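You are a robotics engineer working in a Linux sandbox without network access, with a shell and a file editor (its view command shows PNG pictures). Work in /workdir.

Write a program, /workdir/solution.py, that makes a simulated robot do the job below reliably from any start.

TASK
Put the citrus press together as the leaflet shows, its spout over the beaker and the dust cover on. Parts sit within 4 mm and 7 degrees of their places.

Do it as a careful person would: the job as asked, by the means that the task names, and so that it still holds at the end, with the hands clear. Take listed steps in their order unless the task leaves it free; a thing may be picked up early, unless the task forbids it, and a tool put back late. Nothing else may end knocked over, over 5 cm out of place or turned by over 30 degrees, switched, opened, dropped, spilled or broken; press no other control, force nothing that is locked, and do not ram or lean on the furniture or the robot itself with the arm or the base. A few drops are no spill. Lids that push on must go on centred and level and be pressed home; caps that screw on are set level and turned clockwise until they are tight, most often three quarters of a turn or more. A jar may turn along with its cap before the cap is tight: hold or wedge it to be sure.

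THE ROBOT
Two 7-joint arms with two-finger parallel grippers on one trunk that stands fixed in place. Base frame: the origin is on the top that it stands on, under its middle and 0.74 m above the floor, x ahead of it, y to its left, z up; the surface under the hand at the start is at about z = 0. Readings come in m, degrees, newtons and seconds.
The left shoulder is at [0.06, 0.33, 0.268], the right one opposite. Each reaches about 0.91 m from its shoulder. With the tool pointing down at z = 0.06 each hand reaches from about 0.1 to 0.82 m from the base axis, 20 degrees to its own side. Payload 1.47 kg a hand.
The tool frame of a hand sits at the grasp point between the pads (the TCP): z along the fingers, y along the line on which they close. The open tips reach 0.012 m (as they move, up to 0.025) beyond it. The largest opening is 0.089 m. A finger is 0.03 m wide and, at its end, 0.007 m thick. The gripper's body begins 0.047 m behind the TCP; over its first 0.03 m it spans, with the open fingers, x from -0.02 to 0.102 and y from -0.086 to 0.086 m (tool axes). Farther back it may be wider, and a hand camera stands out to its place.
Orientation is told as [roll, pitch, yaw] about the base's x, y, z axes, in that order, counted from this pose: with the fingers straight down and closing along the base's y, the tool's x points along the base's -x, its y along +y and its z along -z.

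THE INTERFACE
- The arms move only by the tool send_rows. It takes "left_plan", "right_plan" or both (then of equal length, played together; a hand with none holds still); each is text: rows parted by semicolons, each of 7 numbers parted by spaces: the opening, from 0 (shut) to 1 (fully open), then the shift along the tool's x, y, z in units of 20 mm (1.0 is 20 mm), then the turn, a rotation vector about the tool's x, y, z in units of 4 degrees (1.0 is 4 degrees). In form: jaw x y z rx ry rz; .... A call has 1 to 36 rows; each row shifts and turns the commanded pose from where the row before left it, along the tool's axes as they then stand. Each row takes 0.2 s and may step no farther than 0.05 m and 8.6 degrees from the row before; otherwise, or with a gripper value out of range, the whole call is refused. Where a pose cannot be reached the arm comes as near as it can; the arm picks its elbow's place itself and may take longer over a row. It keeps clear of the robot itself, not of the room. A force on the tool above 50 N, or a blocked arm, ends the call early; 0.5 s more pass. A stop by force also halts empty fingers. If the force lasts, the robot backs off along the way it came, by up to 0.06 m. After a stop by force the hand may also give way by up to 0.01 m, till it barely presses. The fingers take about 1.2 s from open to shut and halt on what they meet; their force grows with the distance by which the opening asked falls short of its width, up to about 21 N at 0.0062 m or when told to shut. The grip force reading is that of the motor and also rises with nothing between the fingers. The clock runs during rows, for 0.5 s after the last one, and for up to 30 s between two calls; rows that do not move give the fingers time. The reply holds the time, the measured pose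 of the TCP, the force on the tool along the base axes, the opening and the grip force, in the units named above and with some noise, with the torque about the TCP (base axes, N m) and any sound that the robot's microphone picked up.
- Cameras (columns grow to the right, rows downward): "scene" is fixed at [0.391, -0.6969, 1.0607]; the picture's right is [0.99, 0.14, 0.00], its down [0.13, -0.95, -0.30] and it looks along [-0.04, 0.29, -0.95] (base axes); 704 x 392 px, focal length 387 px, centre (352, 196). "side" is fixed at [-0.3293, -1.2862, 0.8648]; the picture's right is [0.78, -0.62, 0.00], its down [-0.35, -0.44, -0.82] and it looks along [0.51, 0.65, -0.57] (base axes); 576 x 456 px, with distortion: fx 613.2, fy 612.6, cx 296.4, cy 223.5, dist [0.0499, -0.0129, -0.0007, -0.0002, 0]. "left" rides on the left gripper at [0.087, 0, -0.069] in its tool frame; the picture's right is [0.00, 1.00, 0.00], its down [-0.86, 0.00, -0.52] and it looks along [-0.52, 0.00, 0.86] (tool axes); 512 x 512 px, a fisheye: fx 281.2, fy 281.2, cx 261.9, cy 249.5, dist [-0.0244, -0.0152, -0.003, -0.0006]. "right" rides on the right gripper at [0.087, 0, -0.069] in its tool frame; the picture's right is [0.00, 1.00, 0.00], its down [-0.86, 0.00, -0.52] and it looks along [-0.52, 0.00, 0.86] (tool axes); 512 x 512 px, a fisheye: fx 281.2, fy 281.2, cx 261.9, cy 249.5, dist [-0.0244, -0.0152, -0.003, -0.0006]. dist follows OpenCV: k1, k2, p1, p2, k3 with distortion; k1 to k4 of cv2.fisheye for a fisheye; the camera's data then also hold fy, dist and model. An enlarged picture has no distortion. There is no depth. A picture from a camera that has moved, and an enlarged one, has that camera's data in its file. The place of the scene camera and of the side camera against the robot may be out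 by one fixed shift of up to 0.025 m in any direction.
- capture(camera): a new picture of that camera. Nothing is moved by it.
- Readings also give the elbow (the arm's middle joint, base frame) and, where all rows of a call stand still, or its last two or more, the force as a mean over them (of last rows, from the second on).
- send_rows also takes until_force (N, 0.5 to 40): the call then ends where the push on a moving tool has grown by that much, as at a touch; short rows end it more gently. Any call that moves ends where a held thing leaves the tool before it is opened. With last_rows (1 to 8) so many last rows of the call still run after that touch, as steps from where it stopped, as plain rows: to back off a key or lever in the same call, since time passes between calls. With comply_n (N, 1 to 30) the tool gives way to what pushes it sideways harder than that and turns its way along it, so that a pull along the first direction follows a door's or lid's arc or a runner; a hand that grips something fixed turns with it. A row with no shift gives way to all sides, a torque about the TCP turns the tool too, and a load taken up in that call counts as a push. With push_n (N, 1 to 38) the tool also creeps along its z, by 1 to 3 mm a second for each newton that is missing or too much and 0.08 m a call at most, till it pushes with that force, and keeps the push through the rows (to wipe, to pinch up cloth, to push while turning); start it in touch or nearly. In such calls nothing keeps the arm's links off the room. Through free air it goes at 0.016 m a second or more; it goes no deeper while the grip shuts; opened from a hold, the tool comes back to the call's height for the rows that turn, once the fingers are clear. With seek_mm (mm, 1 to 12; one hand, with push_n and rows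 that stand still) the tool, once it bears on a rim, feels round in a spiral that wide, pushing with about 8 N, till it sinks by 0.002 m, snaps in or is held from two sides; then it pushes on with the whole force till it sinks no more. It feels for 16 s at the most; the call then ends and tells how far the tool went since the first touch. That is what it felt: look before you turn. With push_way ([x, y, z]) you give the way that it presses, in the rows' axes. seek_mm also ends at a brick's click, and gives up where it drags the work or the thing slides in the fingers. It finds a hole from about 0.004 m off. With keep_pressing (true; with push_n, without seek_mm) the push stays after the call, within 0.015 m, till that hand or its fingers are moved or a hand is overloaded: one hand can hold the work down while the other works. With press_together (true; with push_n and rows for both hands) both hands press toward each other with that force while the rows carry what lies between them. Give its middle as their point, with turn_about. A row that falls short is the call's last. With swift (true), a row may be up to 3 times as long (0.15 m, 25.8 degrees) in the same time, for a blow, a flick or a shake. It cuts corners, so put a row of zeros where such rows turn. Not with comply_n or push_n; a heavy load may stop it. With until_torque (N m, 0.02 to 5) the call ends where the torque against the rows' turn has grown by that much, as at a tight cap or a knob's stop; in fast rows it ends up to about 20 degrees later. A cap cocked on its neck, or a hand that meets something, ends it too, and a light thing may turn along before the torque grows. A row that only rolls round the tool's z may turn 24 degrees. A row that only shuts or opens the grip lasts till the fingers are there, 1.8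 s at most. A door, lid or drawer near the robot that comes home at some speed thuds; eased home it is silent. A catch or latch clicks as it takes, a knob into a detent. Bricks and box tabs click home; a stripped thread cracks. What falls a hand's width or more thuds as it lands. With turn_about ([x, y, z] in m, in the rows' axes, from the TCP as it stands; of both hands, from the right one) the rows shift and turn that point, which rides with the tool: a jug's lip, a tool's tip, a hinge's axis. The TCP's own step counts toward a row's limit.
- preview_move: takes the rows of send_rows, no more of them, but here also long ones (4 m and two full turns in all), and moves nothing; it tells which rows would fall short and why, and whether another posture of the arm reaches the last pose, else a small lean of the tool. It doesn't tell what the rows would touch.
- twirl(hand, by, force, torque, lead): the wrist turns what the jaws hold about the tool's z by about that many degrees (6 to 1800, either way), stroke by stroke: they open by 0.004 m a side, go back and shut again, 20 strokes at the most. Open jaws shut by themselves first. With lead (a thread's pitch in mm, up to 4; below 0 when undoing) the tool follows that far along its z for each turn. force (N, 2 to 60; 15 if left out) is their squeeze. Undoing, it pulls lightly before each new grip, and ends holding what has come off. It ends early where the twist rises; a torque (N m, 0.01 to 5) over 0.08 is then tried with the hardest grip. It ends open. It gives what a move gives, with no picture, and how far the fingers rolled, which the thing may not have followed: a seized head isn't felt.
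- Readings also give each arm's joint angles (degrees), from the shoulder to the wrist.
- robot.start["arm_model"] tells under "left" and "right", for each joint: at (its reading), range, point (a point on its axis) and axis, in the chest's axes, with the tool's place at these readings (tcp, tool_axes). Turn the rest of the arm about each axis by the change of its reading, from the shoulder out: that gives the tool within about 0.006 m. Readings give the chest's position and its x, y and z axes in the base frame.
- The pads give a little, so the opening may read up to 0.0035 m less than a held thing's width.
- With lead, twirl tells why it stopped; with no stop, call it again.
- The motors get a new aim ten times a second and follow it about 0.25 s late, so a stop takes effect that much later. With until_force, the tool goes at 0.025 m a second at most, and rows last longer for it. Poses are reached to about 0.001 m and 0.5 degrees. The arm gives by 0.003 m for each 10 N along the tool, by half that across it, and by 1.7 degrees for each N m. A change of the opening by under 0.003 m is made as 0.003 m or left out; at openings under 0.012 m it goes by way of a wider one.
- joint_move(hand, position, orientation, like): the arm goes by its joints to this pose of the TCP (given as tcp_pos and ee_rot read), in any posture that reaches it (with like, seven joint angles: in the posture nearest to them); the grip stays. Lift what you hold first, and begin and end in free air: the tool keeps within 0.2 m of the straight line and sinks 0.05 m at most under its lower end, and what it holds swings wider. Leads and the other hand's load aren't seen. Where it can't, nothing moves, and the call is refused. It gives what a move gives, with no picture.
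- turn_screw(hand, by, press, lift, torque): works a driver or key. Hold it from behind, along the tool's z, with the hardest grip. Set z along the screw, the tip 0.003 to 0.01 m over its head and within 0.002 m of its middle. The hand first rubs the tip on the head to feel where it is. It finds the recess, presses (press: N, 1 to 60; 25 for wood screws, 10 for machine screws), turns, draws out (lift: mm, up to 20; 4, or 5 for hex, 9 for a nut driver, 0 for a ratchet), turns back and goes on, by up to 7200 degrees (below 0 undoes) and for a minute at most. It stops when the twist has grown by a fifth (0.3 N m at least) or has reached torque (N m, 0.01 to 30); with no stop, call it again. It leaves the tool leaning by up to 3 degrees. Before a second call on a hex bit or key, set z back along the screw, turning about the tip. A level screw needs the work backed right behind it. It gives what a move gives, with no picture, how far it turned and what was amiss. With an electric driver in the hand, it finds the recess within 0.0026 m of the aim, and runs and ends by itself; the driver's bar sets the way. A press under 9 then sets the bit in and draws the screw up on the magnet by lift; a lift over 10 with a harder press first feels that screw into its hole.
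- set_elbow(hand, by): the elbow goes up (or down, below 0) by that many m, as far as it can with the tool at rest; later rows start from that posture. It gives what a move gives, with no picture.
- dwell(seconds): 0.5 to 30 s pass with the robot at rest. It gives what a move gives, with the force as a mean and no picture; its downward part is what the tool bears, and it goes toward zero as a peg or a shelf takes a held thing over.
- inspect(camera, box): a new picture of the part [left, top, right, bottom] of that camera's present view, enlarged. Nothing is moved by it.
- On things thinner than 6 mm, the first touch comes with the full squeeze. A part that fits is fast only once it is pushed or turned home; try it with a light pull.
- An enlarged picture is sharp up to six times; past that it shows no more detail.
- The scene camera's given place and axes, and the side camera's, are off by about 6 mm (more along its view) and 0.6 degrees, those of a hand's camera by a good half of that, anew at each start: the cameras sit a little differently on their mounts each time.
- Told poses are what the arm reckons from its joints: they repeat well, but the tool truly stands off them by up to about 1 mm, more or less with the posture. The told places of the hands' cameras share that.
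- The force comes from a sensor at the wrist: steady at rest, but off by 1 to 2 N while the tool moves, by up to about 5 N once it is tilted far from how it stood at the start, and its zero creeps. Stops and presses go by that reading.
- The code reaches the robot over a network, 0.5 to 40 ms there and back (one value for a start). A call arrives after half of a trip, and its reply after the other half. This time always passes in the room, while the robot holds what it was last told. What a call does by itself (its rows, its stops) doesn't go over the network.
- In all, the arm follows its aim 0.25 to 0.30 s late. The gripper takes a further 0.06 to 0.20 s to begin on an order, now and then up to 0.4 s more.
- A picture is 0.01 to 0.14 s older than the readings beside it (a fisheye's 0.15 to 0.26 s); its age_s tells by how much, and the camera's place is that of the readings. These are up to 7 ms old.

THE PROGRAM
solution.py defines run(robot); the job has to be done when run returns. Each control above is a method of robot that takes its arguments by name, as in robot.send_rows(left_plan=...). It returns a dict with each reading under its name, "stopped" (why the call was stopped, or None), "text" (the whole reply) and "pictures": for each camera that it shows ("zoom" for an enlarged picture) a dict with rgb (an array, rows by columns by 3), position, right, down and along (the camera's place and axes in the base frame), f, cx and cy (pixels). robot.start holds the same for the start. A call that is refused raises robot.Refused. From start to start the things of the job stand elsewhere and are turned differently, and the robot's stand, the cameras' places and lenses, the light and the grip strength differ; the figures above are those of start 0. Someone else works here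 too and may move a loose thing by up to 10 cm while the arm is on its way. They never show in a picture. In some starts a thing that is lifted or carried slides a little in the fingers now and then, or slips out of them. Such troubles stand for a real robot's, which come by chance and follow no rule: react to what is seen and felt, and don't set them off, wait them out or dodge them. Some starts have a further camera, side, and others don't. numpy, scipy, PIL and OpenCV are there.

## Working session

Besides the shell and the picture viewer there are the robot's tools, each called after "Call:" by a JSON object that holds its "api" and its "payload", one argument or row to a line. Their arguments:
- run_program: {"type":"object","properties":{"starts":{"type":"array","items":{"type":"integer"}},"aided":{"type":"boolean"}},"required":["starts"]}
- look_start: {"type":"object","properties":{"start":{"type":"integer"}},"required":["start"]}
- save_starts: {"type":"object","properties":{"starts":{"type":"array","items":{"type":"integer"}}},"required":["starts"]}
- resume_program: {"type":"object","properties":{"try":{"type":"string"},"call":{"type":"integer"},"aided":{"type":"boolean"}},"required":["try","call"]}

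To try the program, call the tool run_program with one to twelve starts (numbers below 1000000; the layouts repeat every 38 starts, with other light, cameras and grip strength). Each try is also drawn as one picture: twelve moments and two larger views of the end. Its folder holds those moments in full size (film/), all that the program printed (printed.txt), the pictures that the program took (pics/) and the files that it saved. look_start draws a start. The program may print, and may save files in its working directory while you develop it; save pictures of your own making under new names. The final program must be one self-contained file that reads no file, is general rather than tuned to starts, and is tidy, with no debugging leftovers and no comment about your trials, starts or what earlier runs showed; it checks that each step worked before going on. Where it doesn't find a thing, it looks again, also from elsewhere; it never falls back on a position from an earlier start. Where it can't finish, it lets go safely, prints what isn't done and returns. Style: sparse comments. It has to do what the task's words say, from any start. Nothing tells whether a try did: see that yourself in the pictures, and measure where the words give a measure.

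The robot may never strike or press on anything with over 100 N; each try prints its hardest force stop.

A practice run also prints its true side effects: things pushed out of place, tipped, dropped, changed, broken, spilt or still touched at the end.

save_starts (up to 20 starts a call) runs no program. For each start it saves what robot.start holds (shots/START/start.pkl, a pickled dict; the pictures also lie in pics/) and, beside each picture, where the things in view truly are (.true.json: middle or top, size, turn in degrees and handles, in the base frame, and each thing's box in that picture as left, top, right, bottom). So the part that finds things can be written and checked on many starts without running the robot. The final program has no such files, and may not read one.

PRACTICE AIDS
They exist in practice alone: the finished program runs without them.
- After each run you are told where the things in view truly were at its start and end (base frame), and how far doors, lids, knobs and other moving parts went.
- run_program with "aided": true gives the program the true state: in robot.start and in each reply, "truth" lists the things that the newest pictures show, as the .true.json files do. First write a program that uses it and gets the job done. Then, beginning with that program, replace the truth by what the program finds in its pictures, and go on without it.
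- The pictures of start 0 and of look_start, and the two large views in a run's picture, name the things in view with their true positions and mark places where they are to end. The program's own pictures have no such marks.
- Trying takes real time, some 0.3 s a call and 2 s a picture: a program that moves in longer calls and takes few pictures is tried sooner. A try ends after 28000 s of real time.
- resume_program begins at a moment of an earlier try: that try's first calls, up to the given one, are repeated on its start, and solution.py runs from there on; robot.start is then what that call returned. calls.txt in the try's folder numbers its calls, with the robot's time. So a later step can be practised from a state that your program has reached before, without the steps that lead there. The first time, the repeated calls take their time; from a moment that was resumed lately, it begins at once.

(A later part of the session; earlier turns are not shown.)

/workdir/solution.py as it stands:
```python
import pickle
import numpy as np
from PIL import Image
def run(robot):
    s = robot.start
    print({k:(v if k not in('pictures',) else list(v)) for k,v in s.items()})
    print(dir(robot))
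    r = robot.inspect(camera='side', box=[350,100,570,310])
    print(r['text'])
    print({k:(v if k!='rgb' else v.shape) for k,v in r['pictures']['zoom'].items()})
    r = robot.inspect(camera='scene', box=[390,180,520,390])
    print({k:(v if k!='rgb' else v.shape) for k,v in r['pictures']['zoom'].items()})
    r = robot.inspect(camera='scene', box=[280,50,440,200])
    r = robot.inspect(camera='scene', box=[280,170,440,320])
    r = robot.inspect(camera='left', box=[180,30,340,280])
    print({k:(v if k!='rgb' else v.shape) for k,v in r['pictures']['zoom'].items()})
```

View /workdir/tmp/sc0.png

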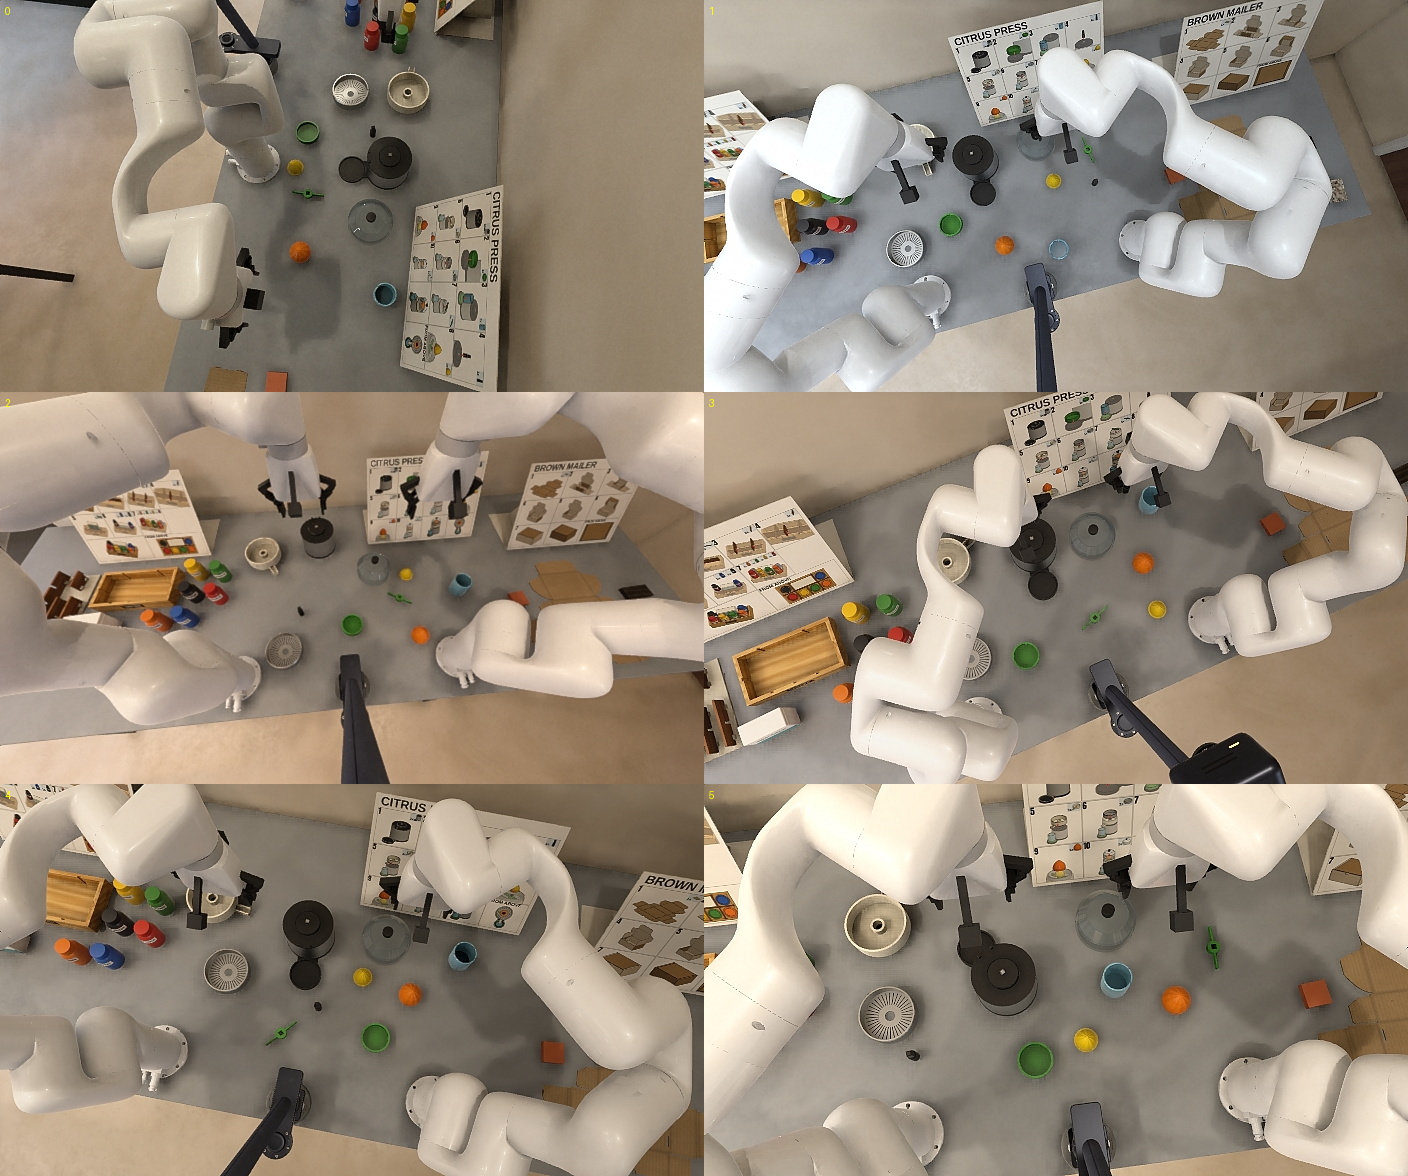

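View /workdir/tmp/sc1.png

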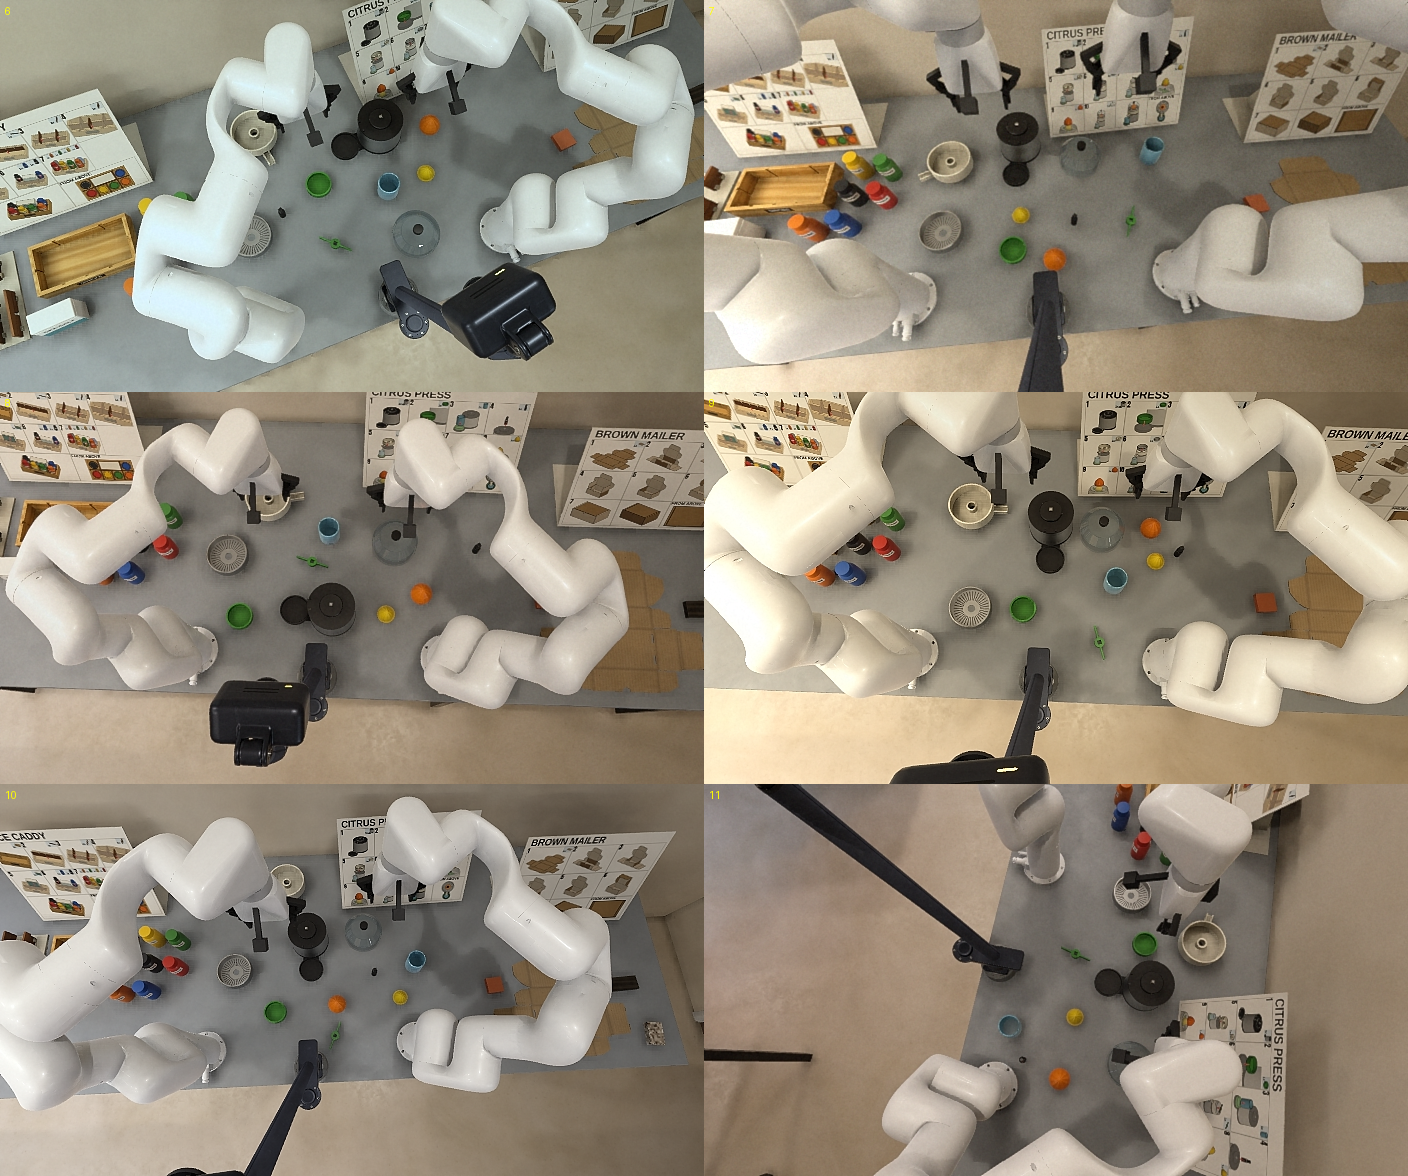

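View /workdir/tmp/sc2.png

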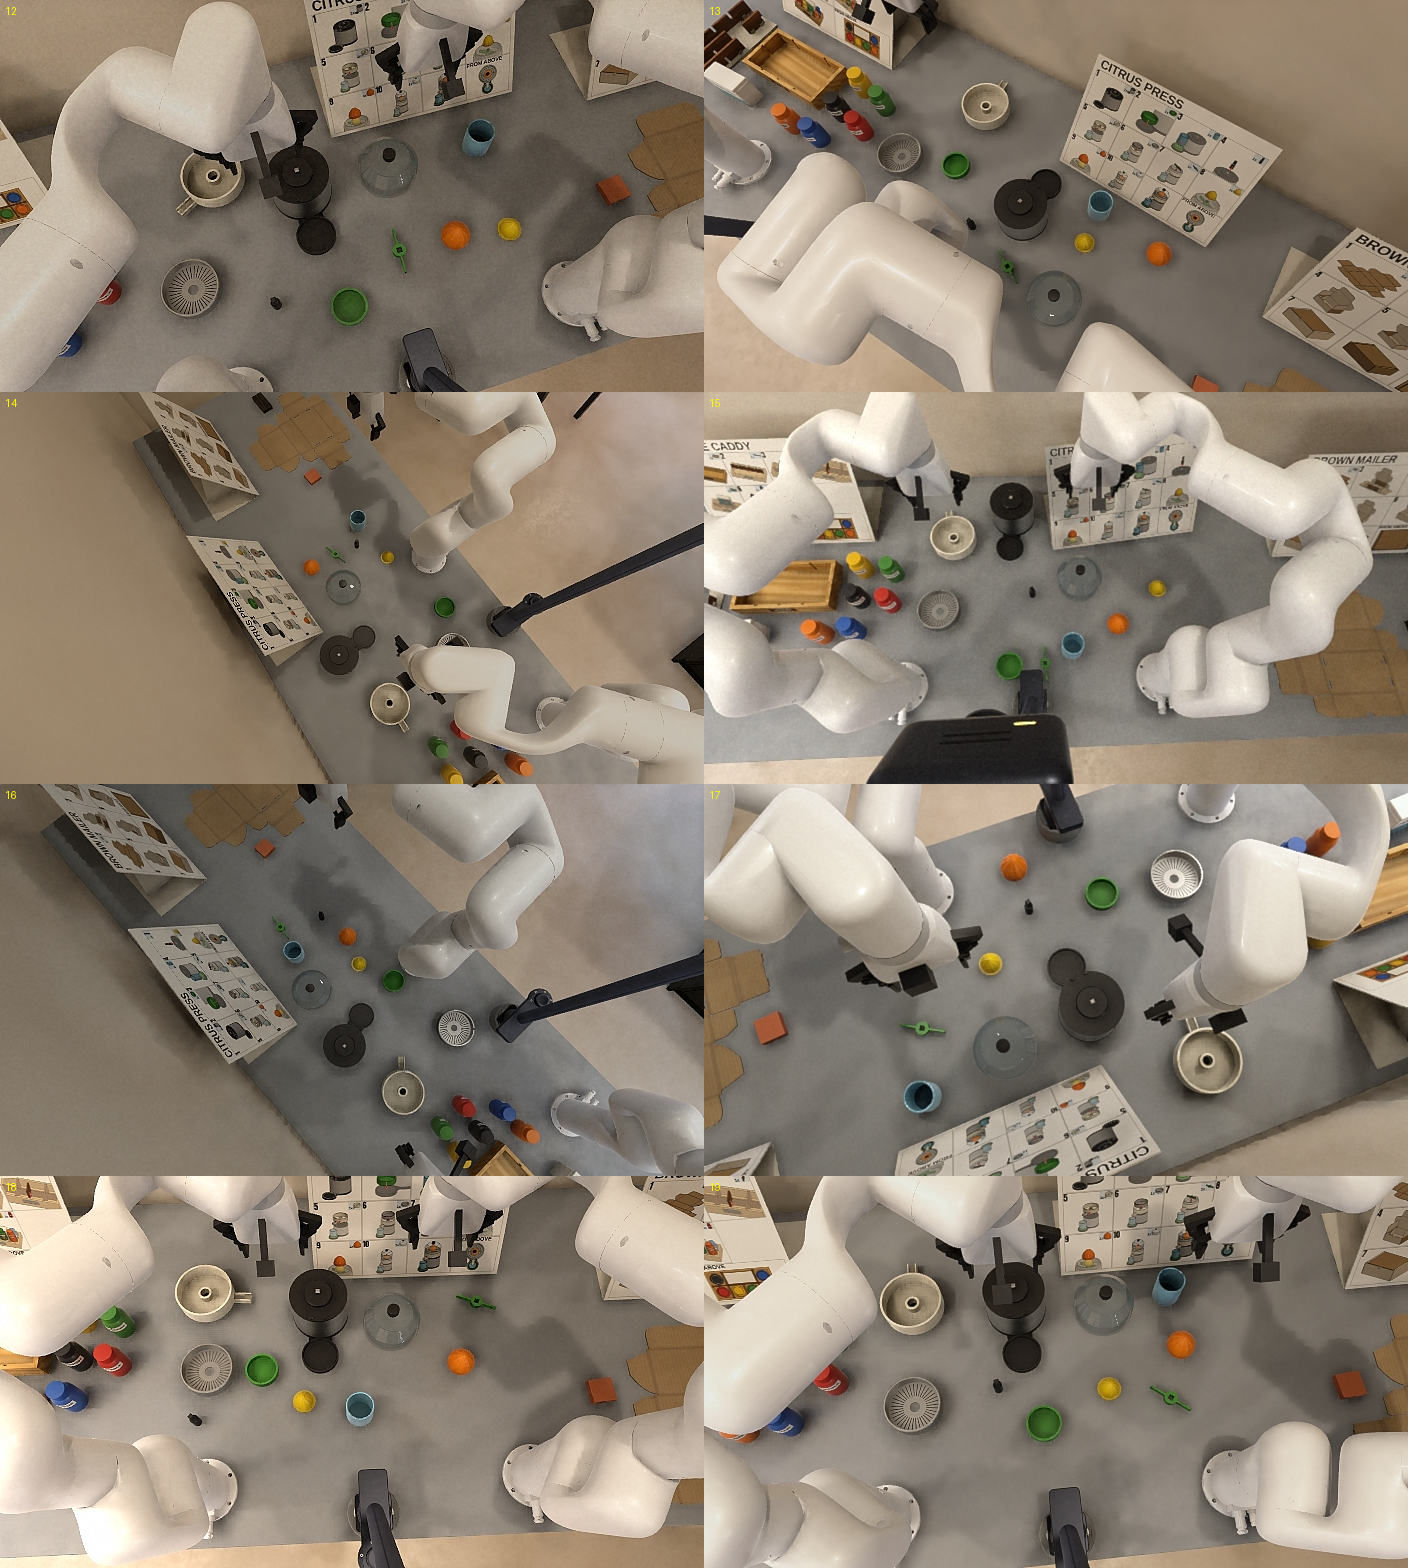

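```bash
cd /workdir; mkdir -p dev; cat > dev/lib0.py <<'EOF'
import math, pickle, json
import numpy as np, cv2
from PIL import Image
from scipy.spatial.transform import Rotation as Rot
R0=np.diag([-1.,1.,-1.])
def rpy(r,p,y): return Rot.from_euler('xyz',[r,p,y],degrees=True).as_matrix()@R0
def Rz(a): return Rot.from_euler('z',a,degrees=True).as_matrix()
def tool(yaw,tilt=0,roll=0): return Rz(yaw)@R0@Rot.from_euler('yx',[tilt,roll],degrees=True).as_matrix()
class Bot:
    def __init__(s,robot):
        s.r=robot; s.last=dict(robot.start); s.jaw={h:min(1,robot.start[h+'_gripper_width']/0.0888) for h in('left','right')}
        s.truth={t['name']:t for t in robot.start.get('truth',[])}
    def upd(s,r):
        s.last.update(r)
        for t in r.get('truth',[]): s.truth[t['name']]=t
        return r
    def pose(s,h): return np.array(s.last[h+'_tcp_pos']),rpy(*s.last[h+'_ee_rot'])
    def rows(s,h,way,step=0.04,turn=8.0,jaw=None):
        p,R=s.pose(h); out=[]
        if jaw is not None: s.jaw[h]=jaw
        for q,Q in way:
            q=p if q is None else np.array(q,float); Q=R if Q is None else Q
            rv=Rot.from_matrix(R.T@Q).as_rotvec(); n=max(1,math.ceil(np.linalg.norm(q-p)/step),math.ceil(np.degrees(np.linalg.norm(rv))/turn))
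            dR=Rot.from_rotvec(rv/n).as_matrix(); d=(q-p)/n
            for i in range(n):
                out.append([s.jaw[h],*(R.T@d/0.02),*(np.degrees(rv/n)/4)]); R=R@dR
            p=q
        return out
    def send(s,h,rows,**kw):
        for i in range(0,len(rows),36):
            r=s.upd(s.r.send_rows(**{h+'_plan':'; '.join(' '.join('%.4f'%v for v in x) for x in rows[i:i+36])},**kw))
            if r['stopped']: print('STOP',r['stopped']); break
        return r
    def go(s,h,p=None,R=None,step=0.04,turn=8.0,jaw=None,**kw):
        r=s.send(h,s.rows(h,[(p,R)],step,turn,jaw),**kw)
        return r
    def grip(s,h,j):
        s.jaw[h]=j
        return s.send(h,[[j,0,0,0,0,0,0]])
    def zoom(s,cam,box,name=None):
        r=s.upd(s.r.inspect(camera=cam,box=[int(v) for v in box])); z=r['pictures']['zoom']
        if name: save(z,name)
        return z
    def cap(s,cam,name=None):
        r=s.upd(s.r.capture(camera=cam)); z=r['pictures'][cam]
        if name: save(z,name)
        return z
def save(z,name):
    Image.fromarray(z['rgb']).save(name+'.png'); pickle.dump(z,open(name+'.pkl','wb'))
def project(c,P):
    P=np.atleast_2d(P)-np.array(c['position']); x,y,z=P@np.array(c['right']),P@np.array(c['down']),P@np.array(c['along'])
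    if c.get('model')=='fisheye':
        r=np.hypot(x,y)+1e-12; t=np.arctan2(r,z); k=c['dist']; td=t*(1+k[0]*t**2+k[1]*t**4+k[2]*t**6+k[3]*t**8); x,y=x*td/r,y*td/r
    else:
        x,y=x/z,y/z
        if c.get('dist') is not None:
            k=c['dist']; r2=x*x+y*y; g=1+k[0]*r2+k[1]*r2*r2; x,y=x*g,y*g
    return np.stack([c['f']*x+c['cx'],c.get('fy',c['f'])*y+c['cy']],-1)
CAMP=np.array([0.087,0,-0.069]); CAMZ=np.array([-0.5177,0,0.8556])
def look_pose(target,dist,yaw,tilt=0):
    R=tool(yaw,tilt); return np.array(target)-R@(CAMP+CAMZ*dist),R
EOF
cat > dev/e1.py <<'EOF'
def run(robot):
    b=Bot(robot)
    x0,y0=[372,100],None
    k=0
    for box in ([370,120,470,200],[430,135,530,215],[470,150,570,230],[355,165,455,245],[420,190,520,270],[410,225,510,305]):
        b.zoom('side',box,'side%d'%k); k+=1
    r=b.go('right',[0.33,-0.66,0.27],tool(0,-25)); print(r['text']); print(list(r['pictures']))
    c=b.cap('right','leaf')
    for i,x in enumerate((130,210,290)):
        for j,y in enumerate((100,180,260)):
            b.zoom('right',[x,y,x+110,y+110],'lf%d%d'%(j,i))
EOF
cat dev/lib0.py dev/e1.py > solution.py
```

```text
(no output)
```

Call:
{"api": "run_program", "payload": {
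  "starts": [0],
  "aided": true
}}

```text
start 0: the program ran to its end; ended at 4 s after 17 calls; force stops 0; side effects: none; picture: runs/003_start0/film.png
truly, at the start (base frame, m): citrus press base middle [0.396, -0.301, 0.057], turned -81.0 degrees; drip dish middle [0.186, -0.214, 0.01], turned -125.0 degrees; juice beaker middle [0.468, -0.652, 0.033], turned 21.0 degrees; drive spindle middle [0.38, -0.19, 0.027], turned -73.0 degrees; spouted juice bowl middle [0.469, -0.029, 0.023], turned 177.0 degrees; pulp strainer middle [0.294, -0.062, 0.015], turned -29.0 degrees; pulp paddle middle [0.22, -0.402, 0.006], turned -179.0 degrees; small reamer cone middle [0.169, -0.327, 0.019], turned -138.0 degrees; large reamer cone middle [0.229, -0.57, 0.024], turned 174.0 degrees; dust cover middle [0.408, -0.463, 0.043], turned -98.0 degrees; oregano pot middle [0.425, 0.13, 0.043], turned -85.0 degrees; paprika pot middle [0.335, 0.13, 0.043], turned -82.0 degrees; terracotta sample middle [0.23, -0.9, 0.008], turned -85.0 degrees; brown mailer left inner wall middle [0.103, -0.917, 0.002], turned to 0.0 degrees (shut 90.0, open 0.0); pepper pot middle [0.35, 0.215, 0.043], turned -76.0 degrees; turmeric pot middle [0.44, 0.215, 0.043], turned -102.0 degrees
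truly, at the end (base frame, m): citrus press base middle [0.396, -0.301, 0.057], turned -81.0 degrees; drip dish middle [0.186, -0.214, 0.01], turned -125.0 degrees; juice beaker middle [0.468, -0.652, 0.033], turned 21.0 degrees; drive spindle middle [0.38, -0.19, 0.027], turned -73.0 degrees; spouted juice bowl middle [0.469, -0.029, 0.023], turned 177.0 degrees; pulp strainer middle [0.294, -0.062, 0.015], turned -29.0 degrees; pulp paddle middle [0.22, -0.402, 0.006], turned -179.0 degrees; small reamer cone middle [0.169, -0.327, 0.019], turned -138.0 degrees; large reamer cone middle [0.229, -0.57, 0.024], turned 174.0 degrees; dust cover middle [0.408, -0.463, 0.043], turned -98.0 degrees; oregano pot middle [0.425, 0.13, 0.043], turned -85.0 degrees; paprika pot middle [0.335, 0.13, 0.043], turned -82.0 degrees; leaflet middle [0.626, -0.607, 0.133], turned -90.0 degrees; terracotta sample middle [0.23, -0.9, 0.008], turned -85.0 degrees; pepper pot middle [0.35, 0.215, 0.043], turned -76.0 degrees; turmeric pot middle [0.44, 0.215, 0.043], turned -102.0 degrees
truly, parts that move: brown mailer left inner wall turns from 90 (shut) to 0 (open) degrees: 0 at the start, 0 to 0 on the way, 0 at the end
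t: 2.4
left_tcp_pos: [0.3895, -0.0407, 0.3063]
left_ee_rot: [0.0, 0.0, 0.0]
left_ft_force: [0.0, 0.1, -0.1]
left_wrist_torque: [-0.02, 0.0, 0.0]
left_gripper_width: 0.0888
left_grip_force: 0.1
left_joint angles: [44.3, 3.2, 4.2, 100.3, -0.3, 76.5, -131.4]
left_elbow: [0.1058, 0.2792, 0.558]
right_tcp_pos: [0.3299, -0.66, 0.2703]
right_ee_rot: [0.0, -24.6, 0.0]
right_ft_force: [0.3, -0.2, 0.2]
right_wrist_torque: [0.07, 0.02, 0.03]
right_gripper_width: 0.0888
right_grip_force: 0.0
right_joint angles: [-60.6, -19.1, 0.5, 134.4, 26.4, 54.9, 106.3]
right_elbow: [0.038, -0.29, 0.5621]
right joints allow a turn about the tool's z of: [70.0, -350.0]
chest position: [0.0, -0.0001, 0.2681]
chest axes: [[1.0, 0.0, 0.0], [0.0, 1.0, 0.0], [0.0, 0.0, 1.0]]
[]
```

```bash
cd /workdir; ls runs/003_start0; cat > dev/mont.py <<'EOF'
import sys
from PIL import Image, ImageDraw
def mont(files,out,cols=3,size=None):
    ims=[Image.open(f).convert('RGB') for f in files]
    if size: 
        for im in ims: im.thumbnail((size,size))
    w=max(i.width for i in ims); h=max(i.height for i in ims)
    W=Image.new('RGB',(w*cols,h*((len(ims)+cols-1)//cols)))
    for k,(im,f) in enumerate(zip(ims,files)):
        ImageDraw.Draw(im).text((3,3),f.split('/')[-1][:-4],fill='yellow'); W.paste(im,((k%cols)*w,(k//cols)*h))
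    W.save(out)
if __name__=='__main__':
    mont(sys.argv[4:],sys.argv[1],int(sys.argv[2]),int(sys.argv[3]))
EOF
d=$(dirname $(find runs/003_start0 -name 'side0.png')); python3 dev/mont.py tmp/m.png 3 0 $d/side?.png;  python3 dev/mont.py tmp/m2.png 3 0 $d/lf??.png
```

```text
calls.txt
film
film.png
leaf.pkl
leaf.png
lf00.pkl
lf00.png
lf01.pkl
lf01.png
lf02.pkl
lf02.png
lf10.pkl
lf10.png
lf11.pkl
lf11.png
lf12.pkl
lf12.png
lf20.pkl
lf20.png
lf21.pkl
lf21.png
lf22.pkl
lf22.png
pics
printed.txt
side0.pkl
side0.png
side1.pkl
side1.png
side2.pkl
side2.png
side3.pkl
side3.png
side4.pkl
side4.png
side5.pkl
side5.png
solution.py
```

View /workdir/tmp/m.png

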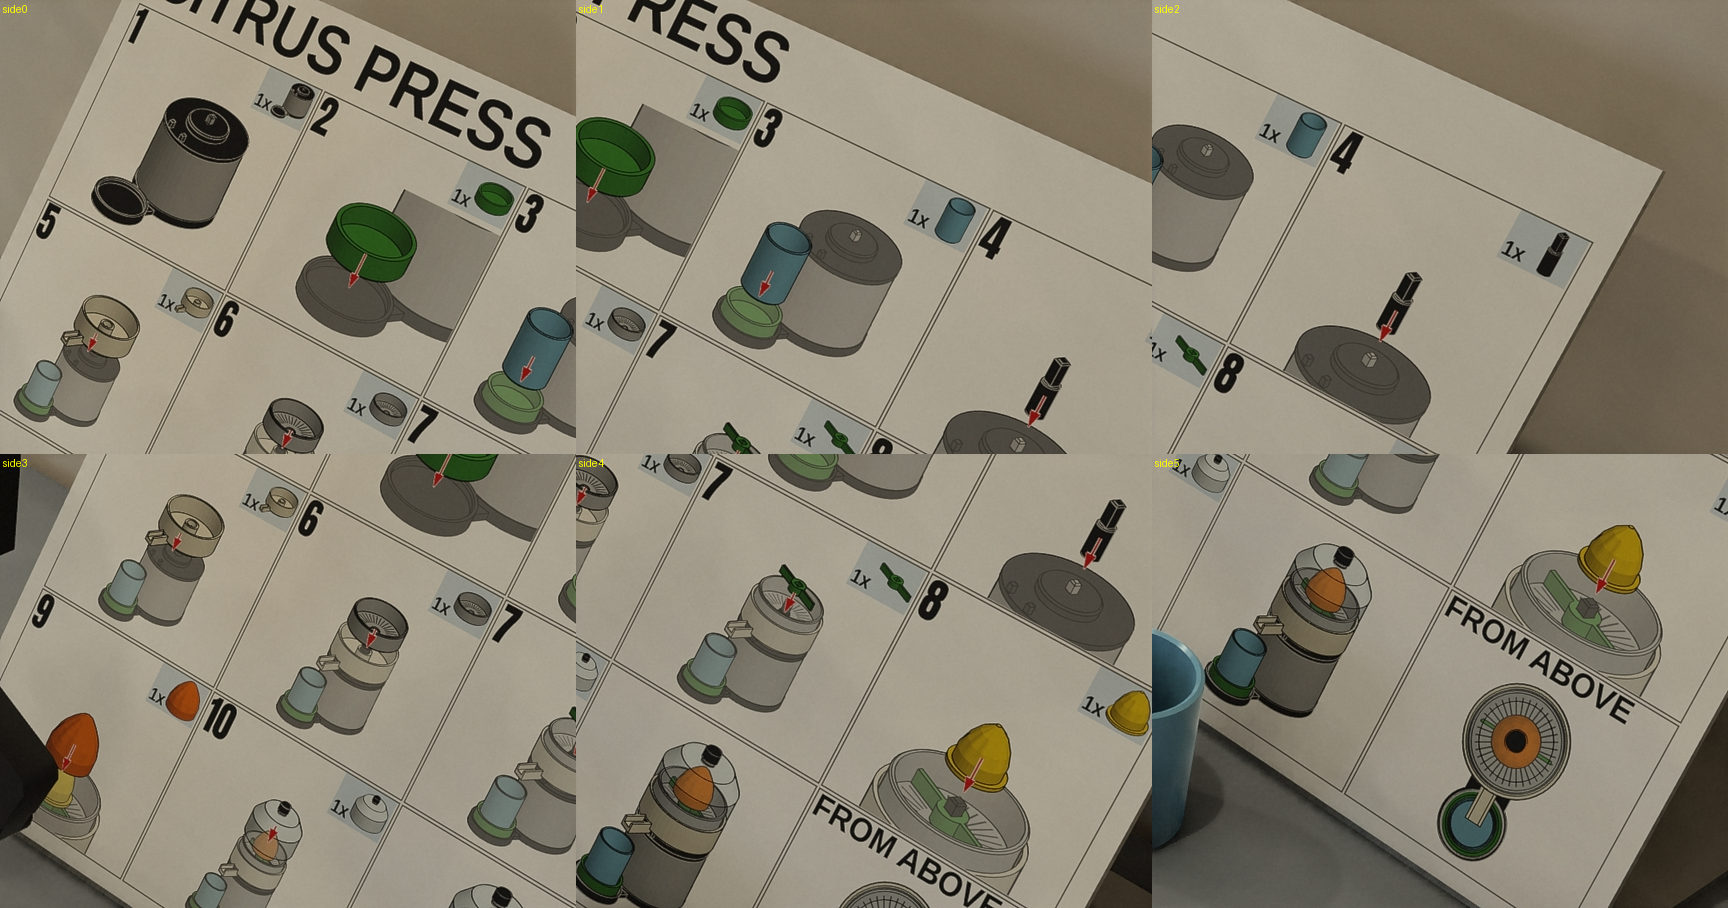

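View /workdir/tmp/m2.png

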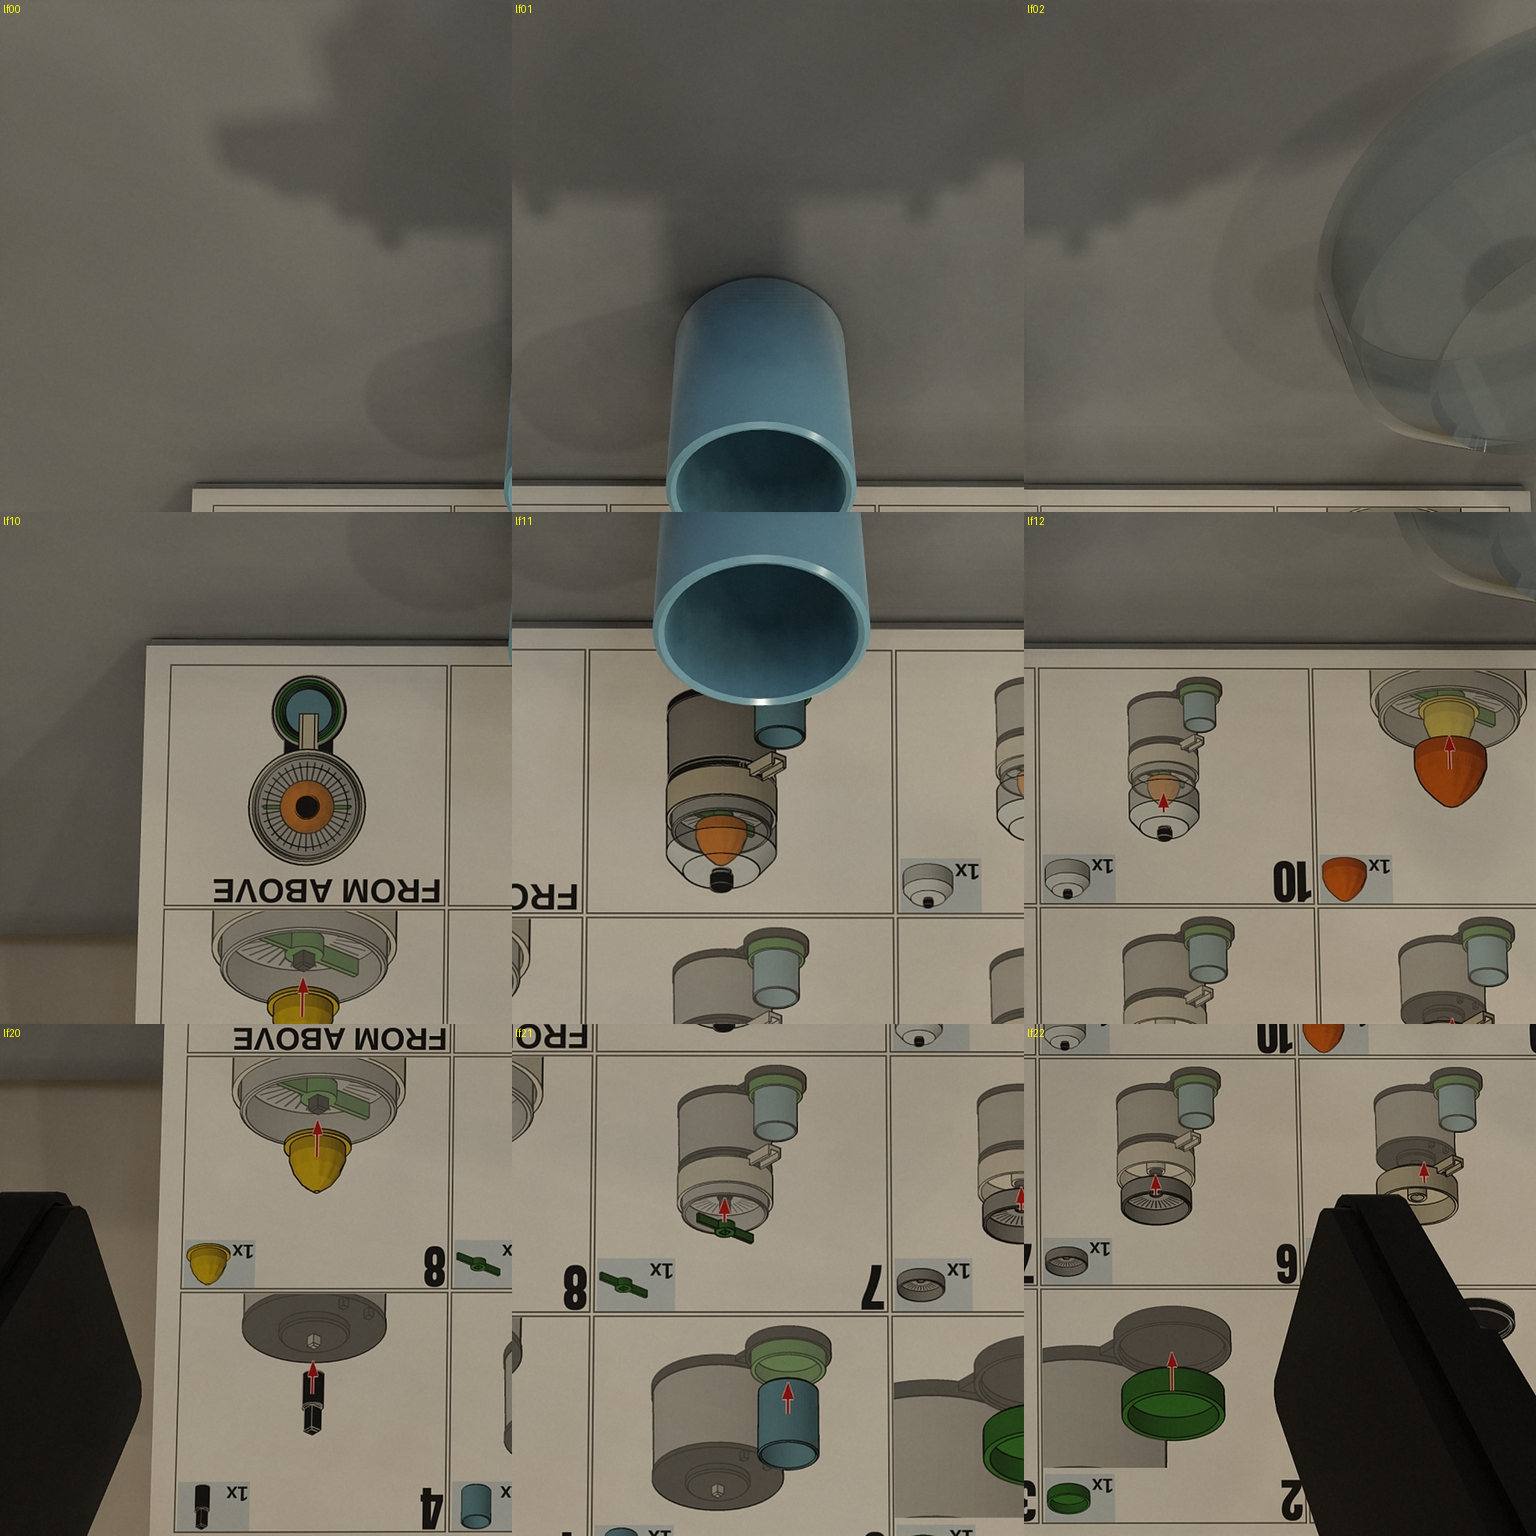

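```bash
cd /workdir; cat >> dev/lib0.py <<'EOF'
SH={'left':np.array([0.06,0.33]),'right':np.array([0.06,-0.33])}
def azim(h,p): d=np.array(p)[:2]-SH[h]; return math.degrees(math.atan2(d[1],d[0]))
def yaw_of(R): return math.degrees(math.atan2(-R[0,1],R[1,1]))
def travel(b,h,p,yaw,tilt=0,zs=0.25,**kw):
    p0,R=b.pose(h); y0=yaw_of(R)
    r0=(y0-azim(h,p0))%360; r1=(yaw-azim(h,p))%360
    j7=b.last[h+'_joint angles'][6]; r0=(j7+180) if h=='left' else 180-j7
    way=[]; a=np.array([p0[0],p0[1],max(zs,p0[2])]); c=np.array([p[0],p[1],max(zs,p[2])])
    way.append((a,tool(y0)))
    n=max(1,int(abs(r1-r0)/30)+1,int(np.linalg.norm(c-a)/0.1))
    off=(y0-azim(h,p0)-r0+180)%360-180
    for i in range(1,n+1):
        q=a+(c-a)*i/n; way.append((q,tool(azim(h,q)+r0+(r1-r0)*i/n+off*(1-i/n))))
    way.append((p,tool(yaw,tilt)))
    r=b.send(h,b.rows(h,way),**kw)
    q,Q=b.pose(h); e=np.linalg.norm(q-p)
    if e>0.003: print('short',e,r['text'])
    return r
def zoom_at(b,h,P,size,name=None):
    p,R=b.pose(h)
    c=dict(b.r.start['pictures'][h]); c.update(position=p+R@CAMP,right=R@np.array([0,1,0]),down=R@np.array([-0.8556,0,-0.5177]),along=R@CAMZ)
    u=project(c,P)[0]; half=max(43,281*size/np.linalg.norm(np.array(P)-c['position'])/2)
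    return b.zoom(h,[max(0,u[0]-half),max(0,u[1]-half),min(512,u[0]+half),min(512,u[1]+half)],name)
EOF
cat > dev/e2.py <<'EOF'
def run(robot):
    b=Bot(robot); T=b.truth
    def look(h,n,tag,z,size,views,off=(0,0)):
        c=np.array([T[n]['centre'][0]+off[0],T[n]['centre'][1]+off[1],z])
        for k,(d,yaw,tilt) in enumerate(views):
            p,R=look_pose(c,d,yaw,tilt)
            travel(b,h,p,yaw,tilt,zs=0.2)
            zoom_at(b,h,c,size,'%s%d'%(tag,k))
    travel(b,'left',[0.25,0.5,0.35],90)
    V=lambda d,y:[(d,y,31),(d,y,0),(d,y-80,-10)]
    look('right','small reamer cone','sc',0.02,0.07,V(0.2,-20))
    look('right','large reamer cone','lc',0.024,0.08,V(0.2,0))
    look('right','pulp paddle','pa',0.01,0.11,V(0.2,10))
    look('right','juice beaker','be',0.04,0.1,V(0.24,-20))
    look('right','dust cover','co',0.04,0.16,V(0.26,0))
    travel(b,'right',[0.25,-0.4,0.35],-60)
    look('left','citrus press base','ba',0.09,0.15,[(0.22,0,31),(0.22,0,0),(0.22,-45,-10)],(0.04,0))
    look('left','citrus press base','bt',0.11,0.06,[(0.18,0,31),(0.18,0,0),(0.18,-45,-10)],(0.04,0))
    look('left','citrus press base','tr',0.01,0.12,[(0.28,0,31),(0.28,0,0),(0.28,30,-10)],(-0.062,0))
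    look('left','drip dish','di',0.01,0.1,[(0.22,90,31),(0.22,90,0),(0.22,150,-10)])
    look('left','drive spindle','sp',0.03,0.065,[(0.2,30,31),(0.2,30,0),(0.2,100,-20)])
    look('left','pulp strainer','st',0.02,0.14,[(0.22,40,31),(0.22,40,0),(0.22,80,-10)])
    look('left','spouted juice bowl','bo',0.03,0.2,[(0.24,30,31),(0.24,30,0),(0.24,60,-10)])
EOF
cat dev/lib0.py dev/e2.py > solution.py
```

```text
(no output)
```

Call:
{"api": "run_program", "payload": {
  "starts": [12],
  "aided": true
}}

```text
start 12: the program ran to its end; ended at 157 s after 78 calls; force stops 0; side effects: none; picture: runs/004_start12/film.png
truly, at the start (base frame, m): citrus press base middle [0.384, 0.113, 0.057], turned -89.0 degrees; drip dish middle [0.165, 0.092, 0.01], turned -115.0 degrees; juice beaker middle [0.416, -0.271, 0.033], turned 19.0 degrees; drive spindle middle [0.211, 0.223, 0.027], turned -174.0 degrees; spouted juice bowl middle [0.494, 0.297, 0.023], turned -149.0 degrees; pulp strainer middle [0.289, 0.371, 0.015], turned -113.0 degrees; pulp paddle middle [0.242, -0.036, 0.006], turned -3.0 degrees; small reamer cone middle [0.218, -0.264, 0.019], turned -65.0 degrees; large reamer cone middle [0.238, -0.154, 0.024], turned -74.0 degrees; dust cover middle [0.416, -0.071, 0.043], turned -88.0 degrees; leaflet middle [0.617, -0.193, 0.133], turned -92.0 degrees
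truly, at the end (base frame, m): citrus press base middle [0.384, 0.113, 0.057], turned -89.0 degrees; drip dish middle [0.165, 0.092, 0.01], turned -115.0 degrees; juice beaker middle [0.416, -0.271, 0.033], turned 19.0 degrees; drive spindle middle [0.211, 0.223, 0.027], turned -174.0 degrees; spouted juice bowl middle [0.494, 0.297, 0.023], turned -149.0 degrees; pulp strainer middle [0.289, 0.371, 0.015], turned -113.0 degrees; pulp paddle middle [0.242, -0.036, 0.006], turned -3.0 degrees; small reamer cone middle [0.218, -0.264, 0.019], turned -65.0 degrees; large reamer cone middle [0.238, -0.154, 0.024], turned -74.0 degrees; dust cover middle [0.416, -0.071, 0.043], turned -88.0 degrees; oregano pot middle [0.425, 0.53, 0.043], turned -85.0 degrees; paprika pot middle [0.335, 0.53, 0.043], turned -82.0 degrees; terracotta sample middle [0.23, -0.5, 0.008], turned -85.0 degrees; turmeric pot middle [0.44, 0.615, 0.043], turned -102.0 degrees; brown mailer left inner wall middle [0.103, -0.517, 0.002], turned to 0.0 degrees (shut 90.0, open 0.0); brown mailer left lid wing middle [0.269, -0.601, 0.002], turned to 0.0 degrees (shut 90.0, open 0.0)
truly, parts that move: brown mailer left inner wall turns from 90 (shut) to 0 (open) degrees: 0 at the start, 0 to 0 on the way, 0 at the end; brown mailer left wall top turns from 90 (shut) to 0 (open) degrees: 0 at the start, 0 to 0 on the way, 0 at the end; brown mailer left back ear turns from 90 (shut) to 0 (open) degrees: 0 at the start, 0 to 0 on the way, 0 at the end; brown mailer left lid wing turns from 90 (shut) to 0 (open) degrees: 0 at the start, 0 to 0 on the way, 0 at the end; brown mailer left outer wall turns from 90 (shut) to 0 (open) degrees: -0 at the start, -0 to -0 on the way, -0 at the end
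short 0.025763040136131284 t: 122.5
left_tcp_pos: [0.1658, 0.1308, 0.1518]
left_ee_rot: [-0.5, 19.8, 89.8]
left_ft_force: [0.4, -0.4, -0.5]
left_wrist_torque: [0.03, 0.05, -0.04]
left_gripper_width: 0.0888
left_grip_force: 0.0
left_joint angles: [40.3, -74.7, 14.9, 181.1, 31.9, 61.4, -56.7]
left_elbow: [-0.1539, 0.4939, 0.3941]
left hand out of reach, approached as far as the arm can: row 13 (row 13: joint 4 at its end (1 is at the shoulder); short by 0.008 m and 3.0 degrees)
right_tcp_pos: [0.2521, -0.3998, 0.351]
right_ee_rot: [-0.3, 0.0, -59.8]
right_ft_force: [0.5, 0.0, 0.3]
right_wrist_torque: [0.01, 0.07, 0.0]
right_gripper_width: 0.0888
right_grip_force: 0.0
right_joint angles: [33.4, -63.4, -24.0, 135.5, -22.2, 104.8, -104.0]
right_elbow: [-0.129, -0.4801, 0.4421]
left joints allow a turn about the tool's z of: [120.0, -60.0]
chest position: [0.0002, -0.0, 0.2679]
chest axes: [[1.0, 0.0, 0.0], [0.0, 1.0, 0.0], [0.0, 0.0, 1.0]]
```

```bash
cd /workdir; d=runs/004_start12; python3 dev/mont.py tmp/m.png 3 0 $d/sc?.png $d/lc?.png $d/pa?.png;  python3 dev/mont.py tmp/m2.png 3 0 $d/ba?.png $d/bt?.png $d/sp?.png; python3 dev/mont.py tmp/m3.png 3 0 $d/st?.png $d/bo?.png $d/co?.png;  python3 dev/mont.py tmp/m4.png 3 400 $d/tr?.png $d/di?.png $d/be?.png
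```

```text
(no output)
```

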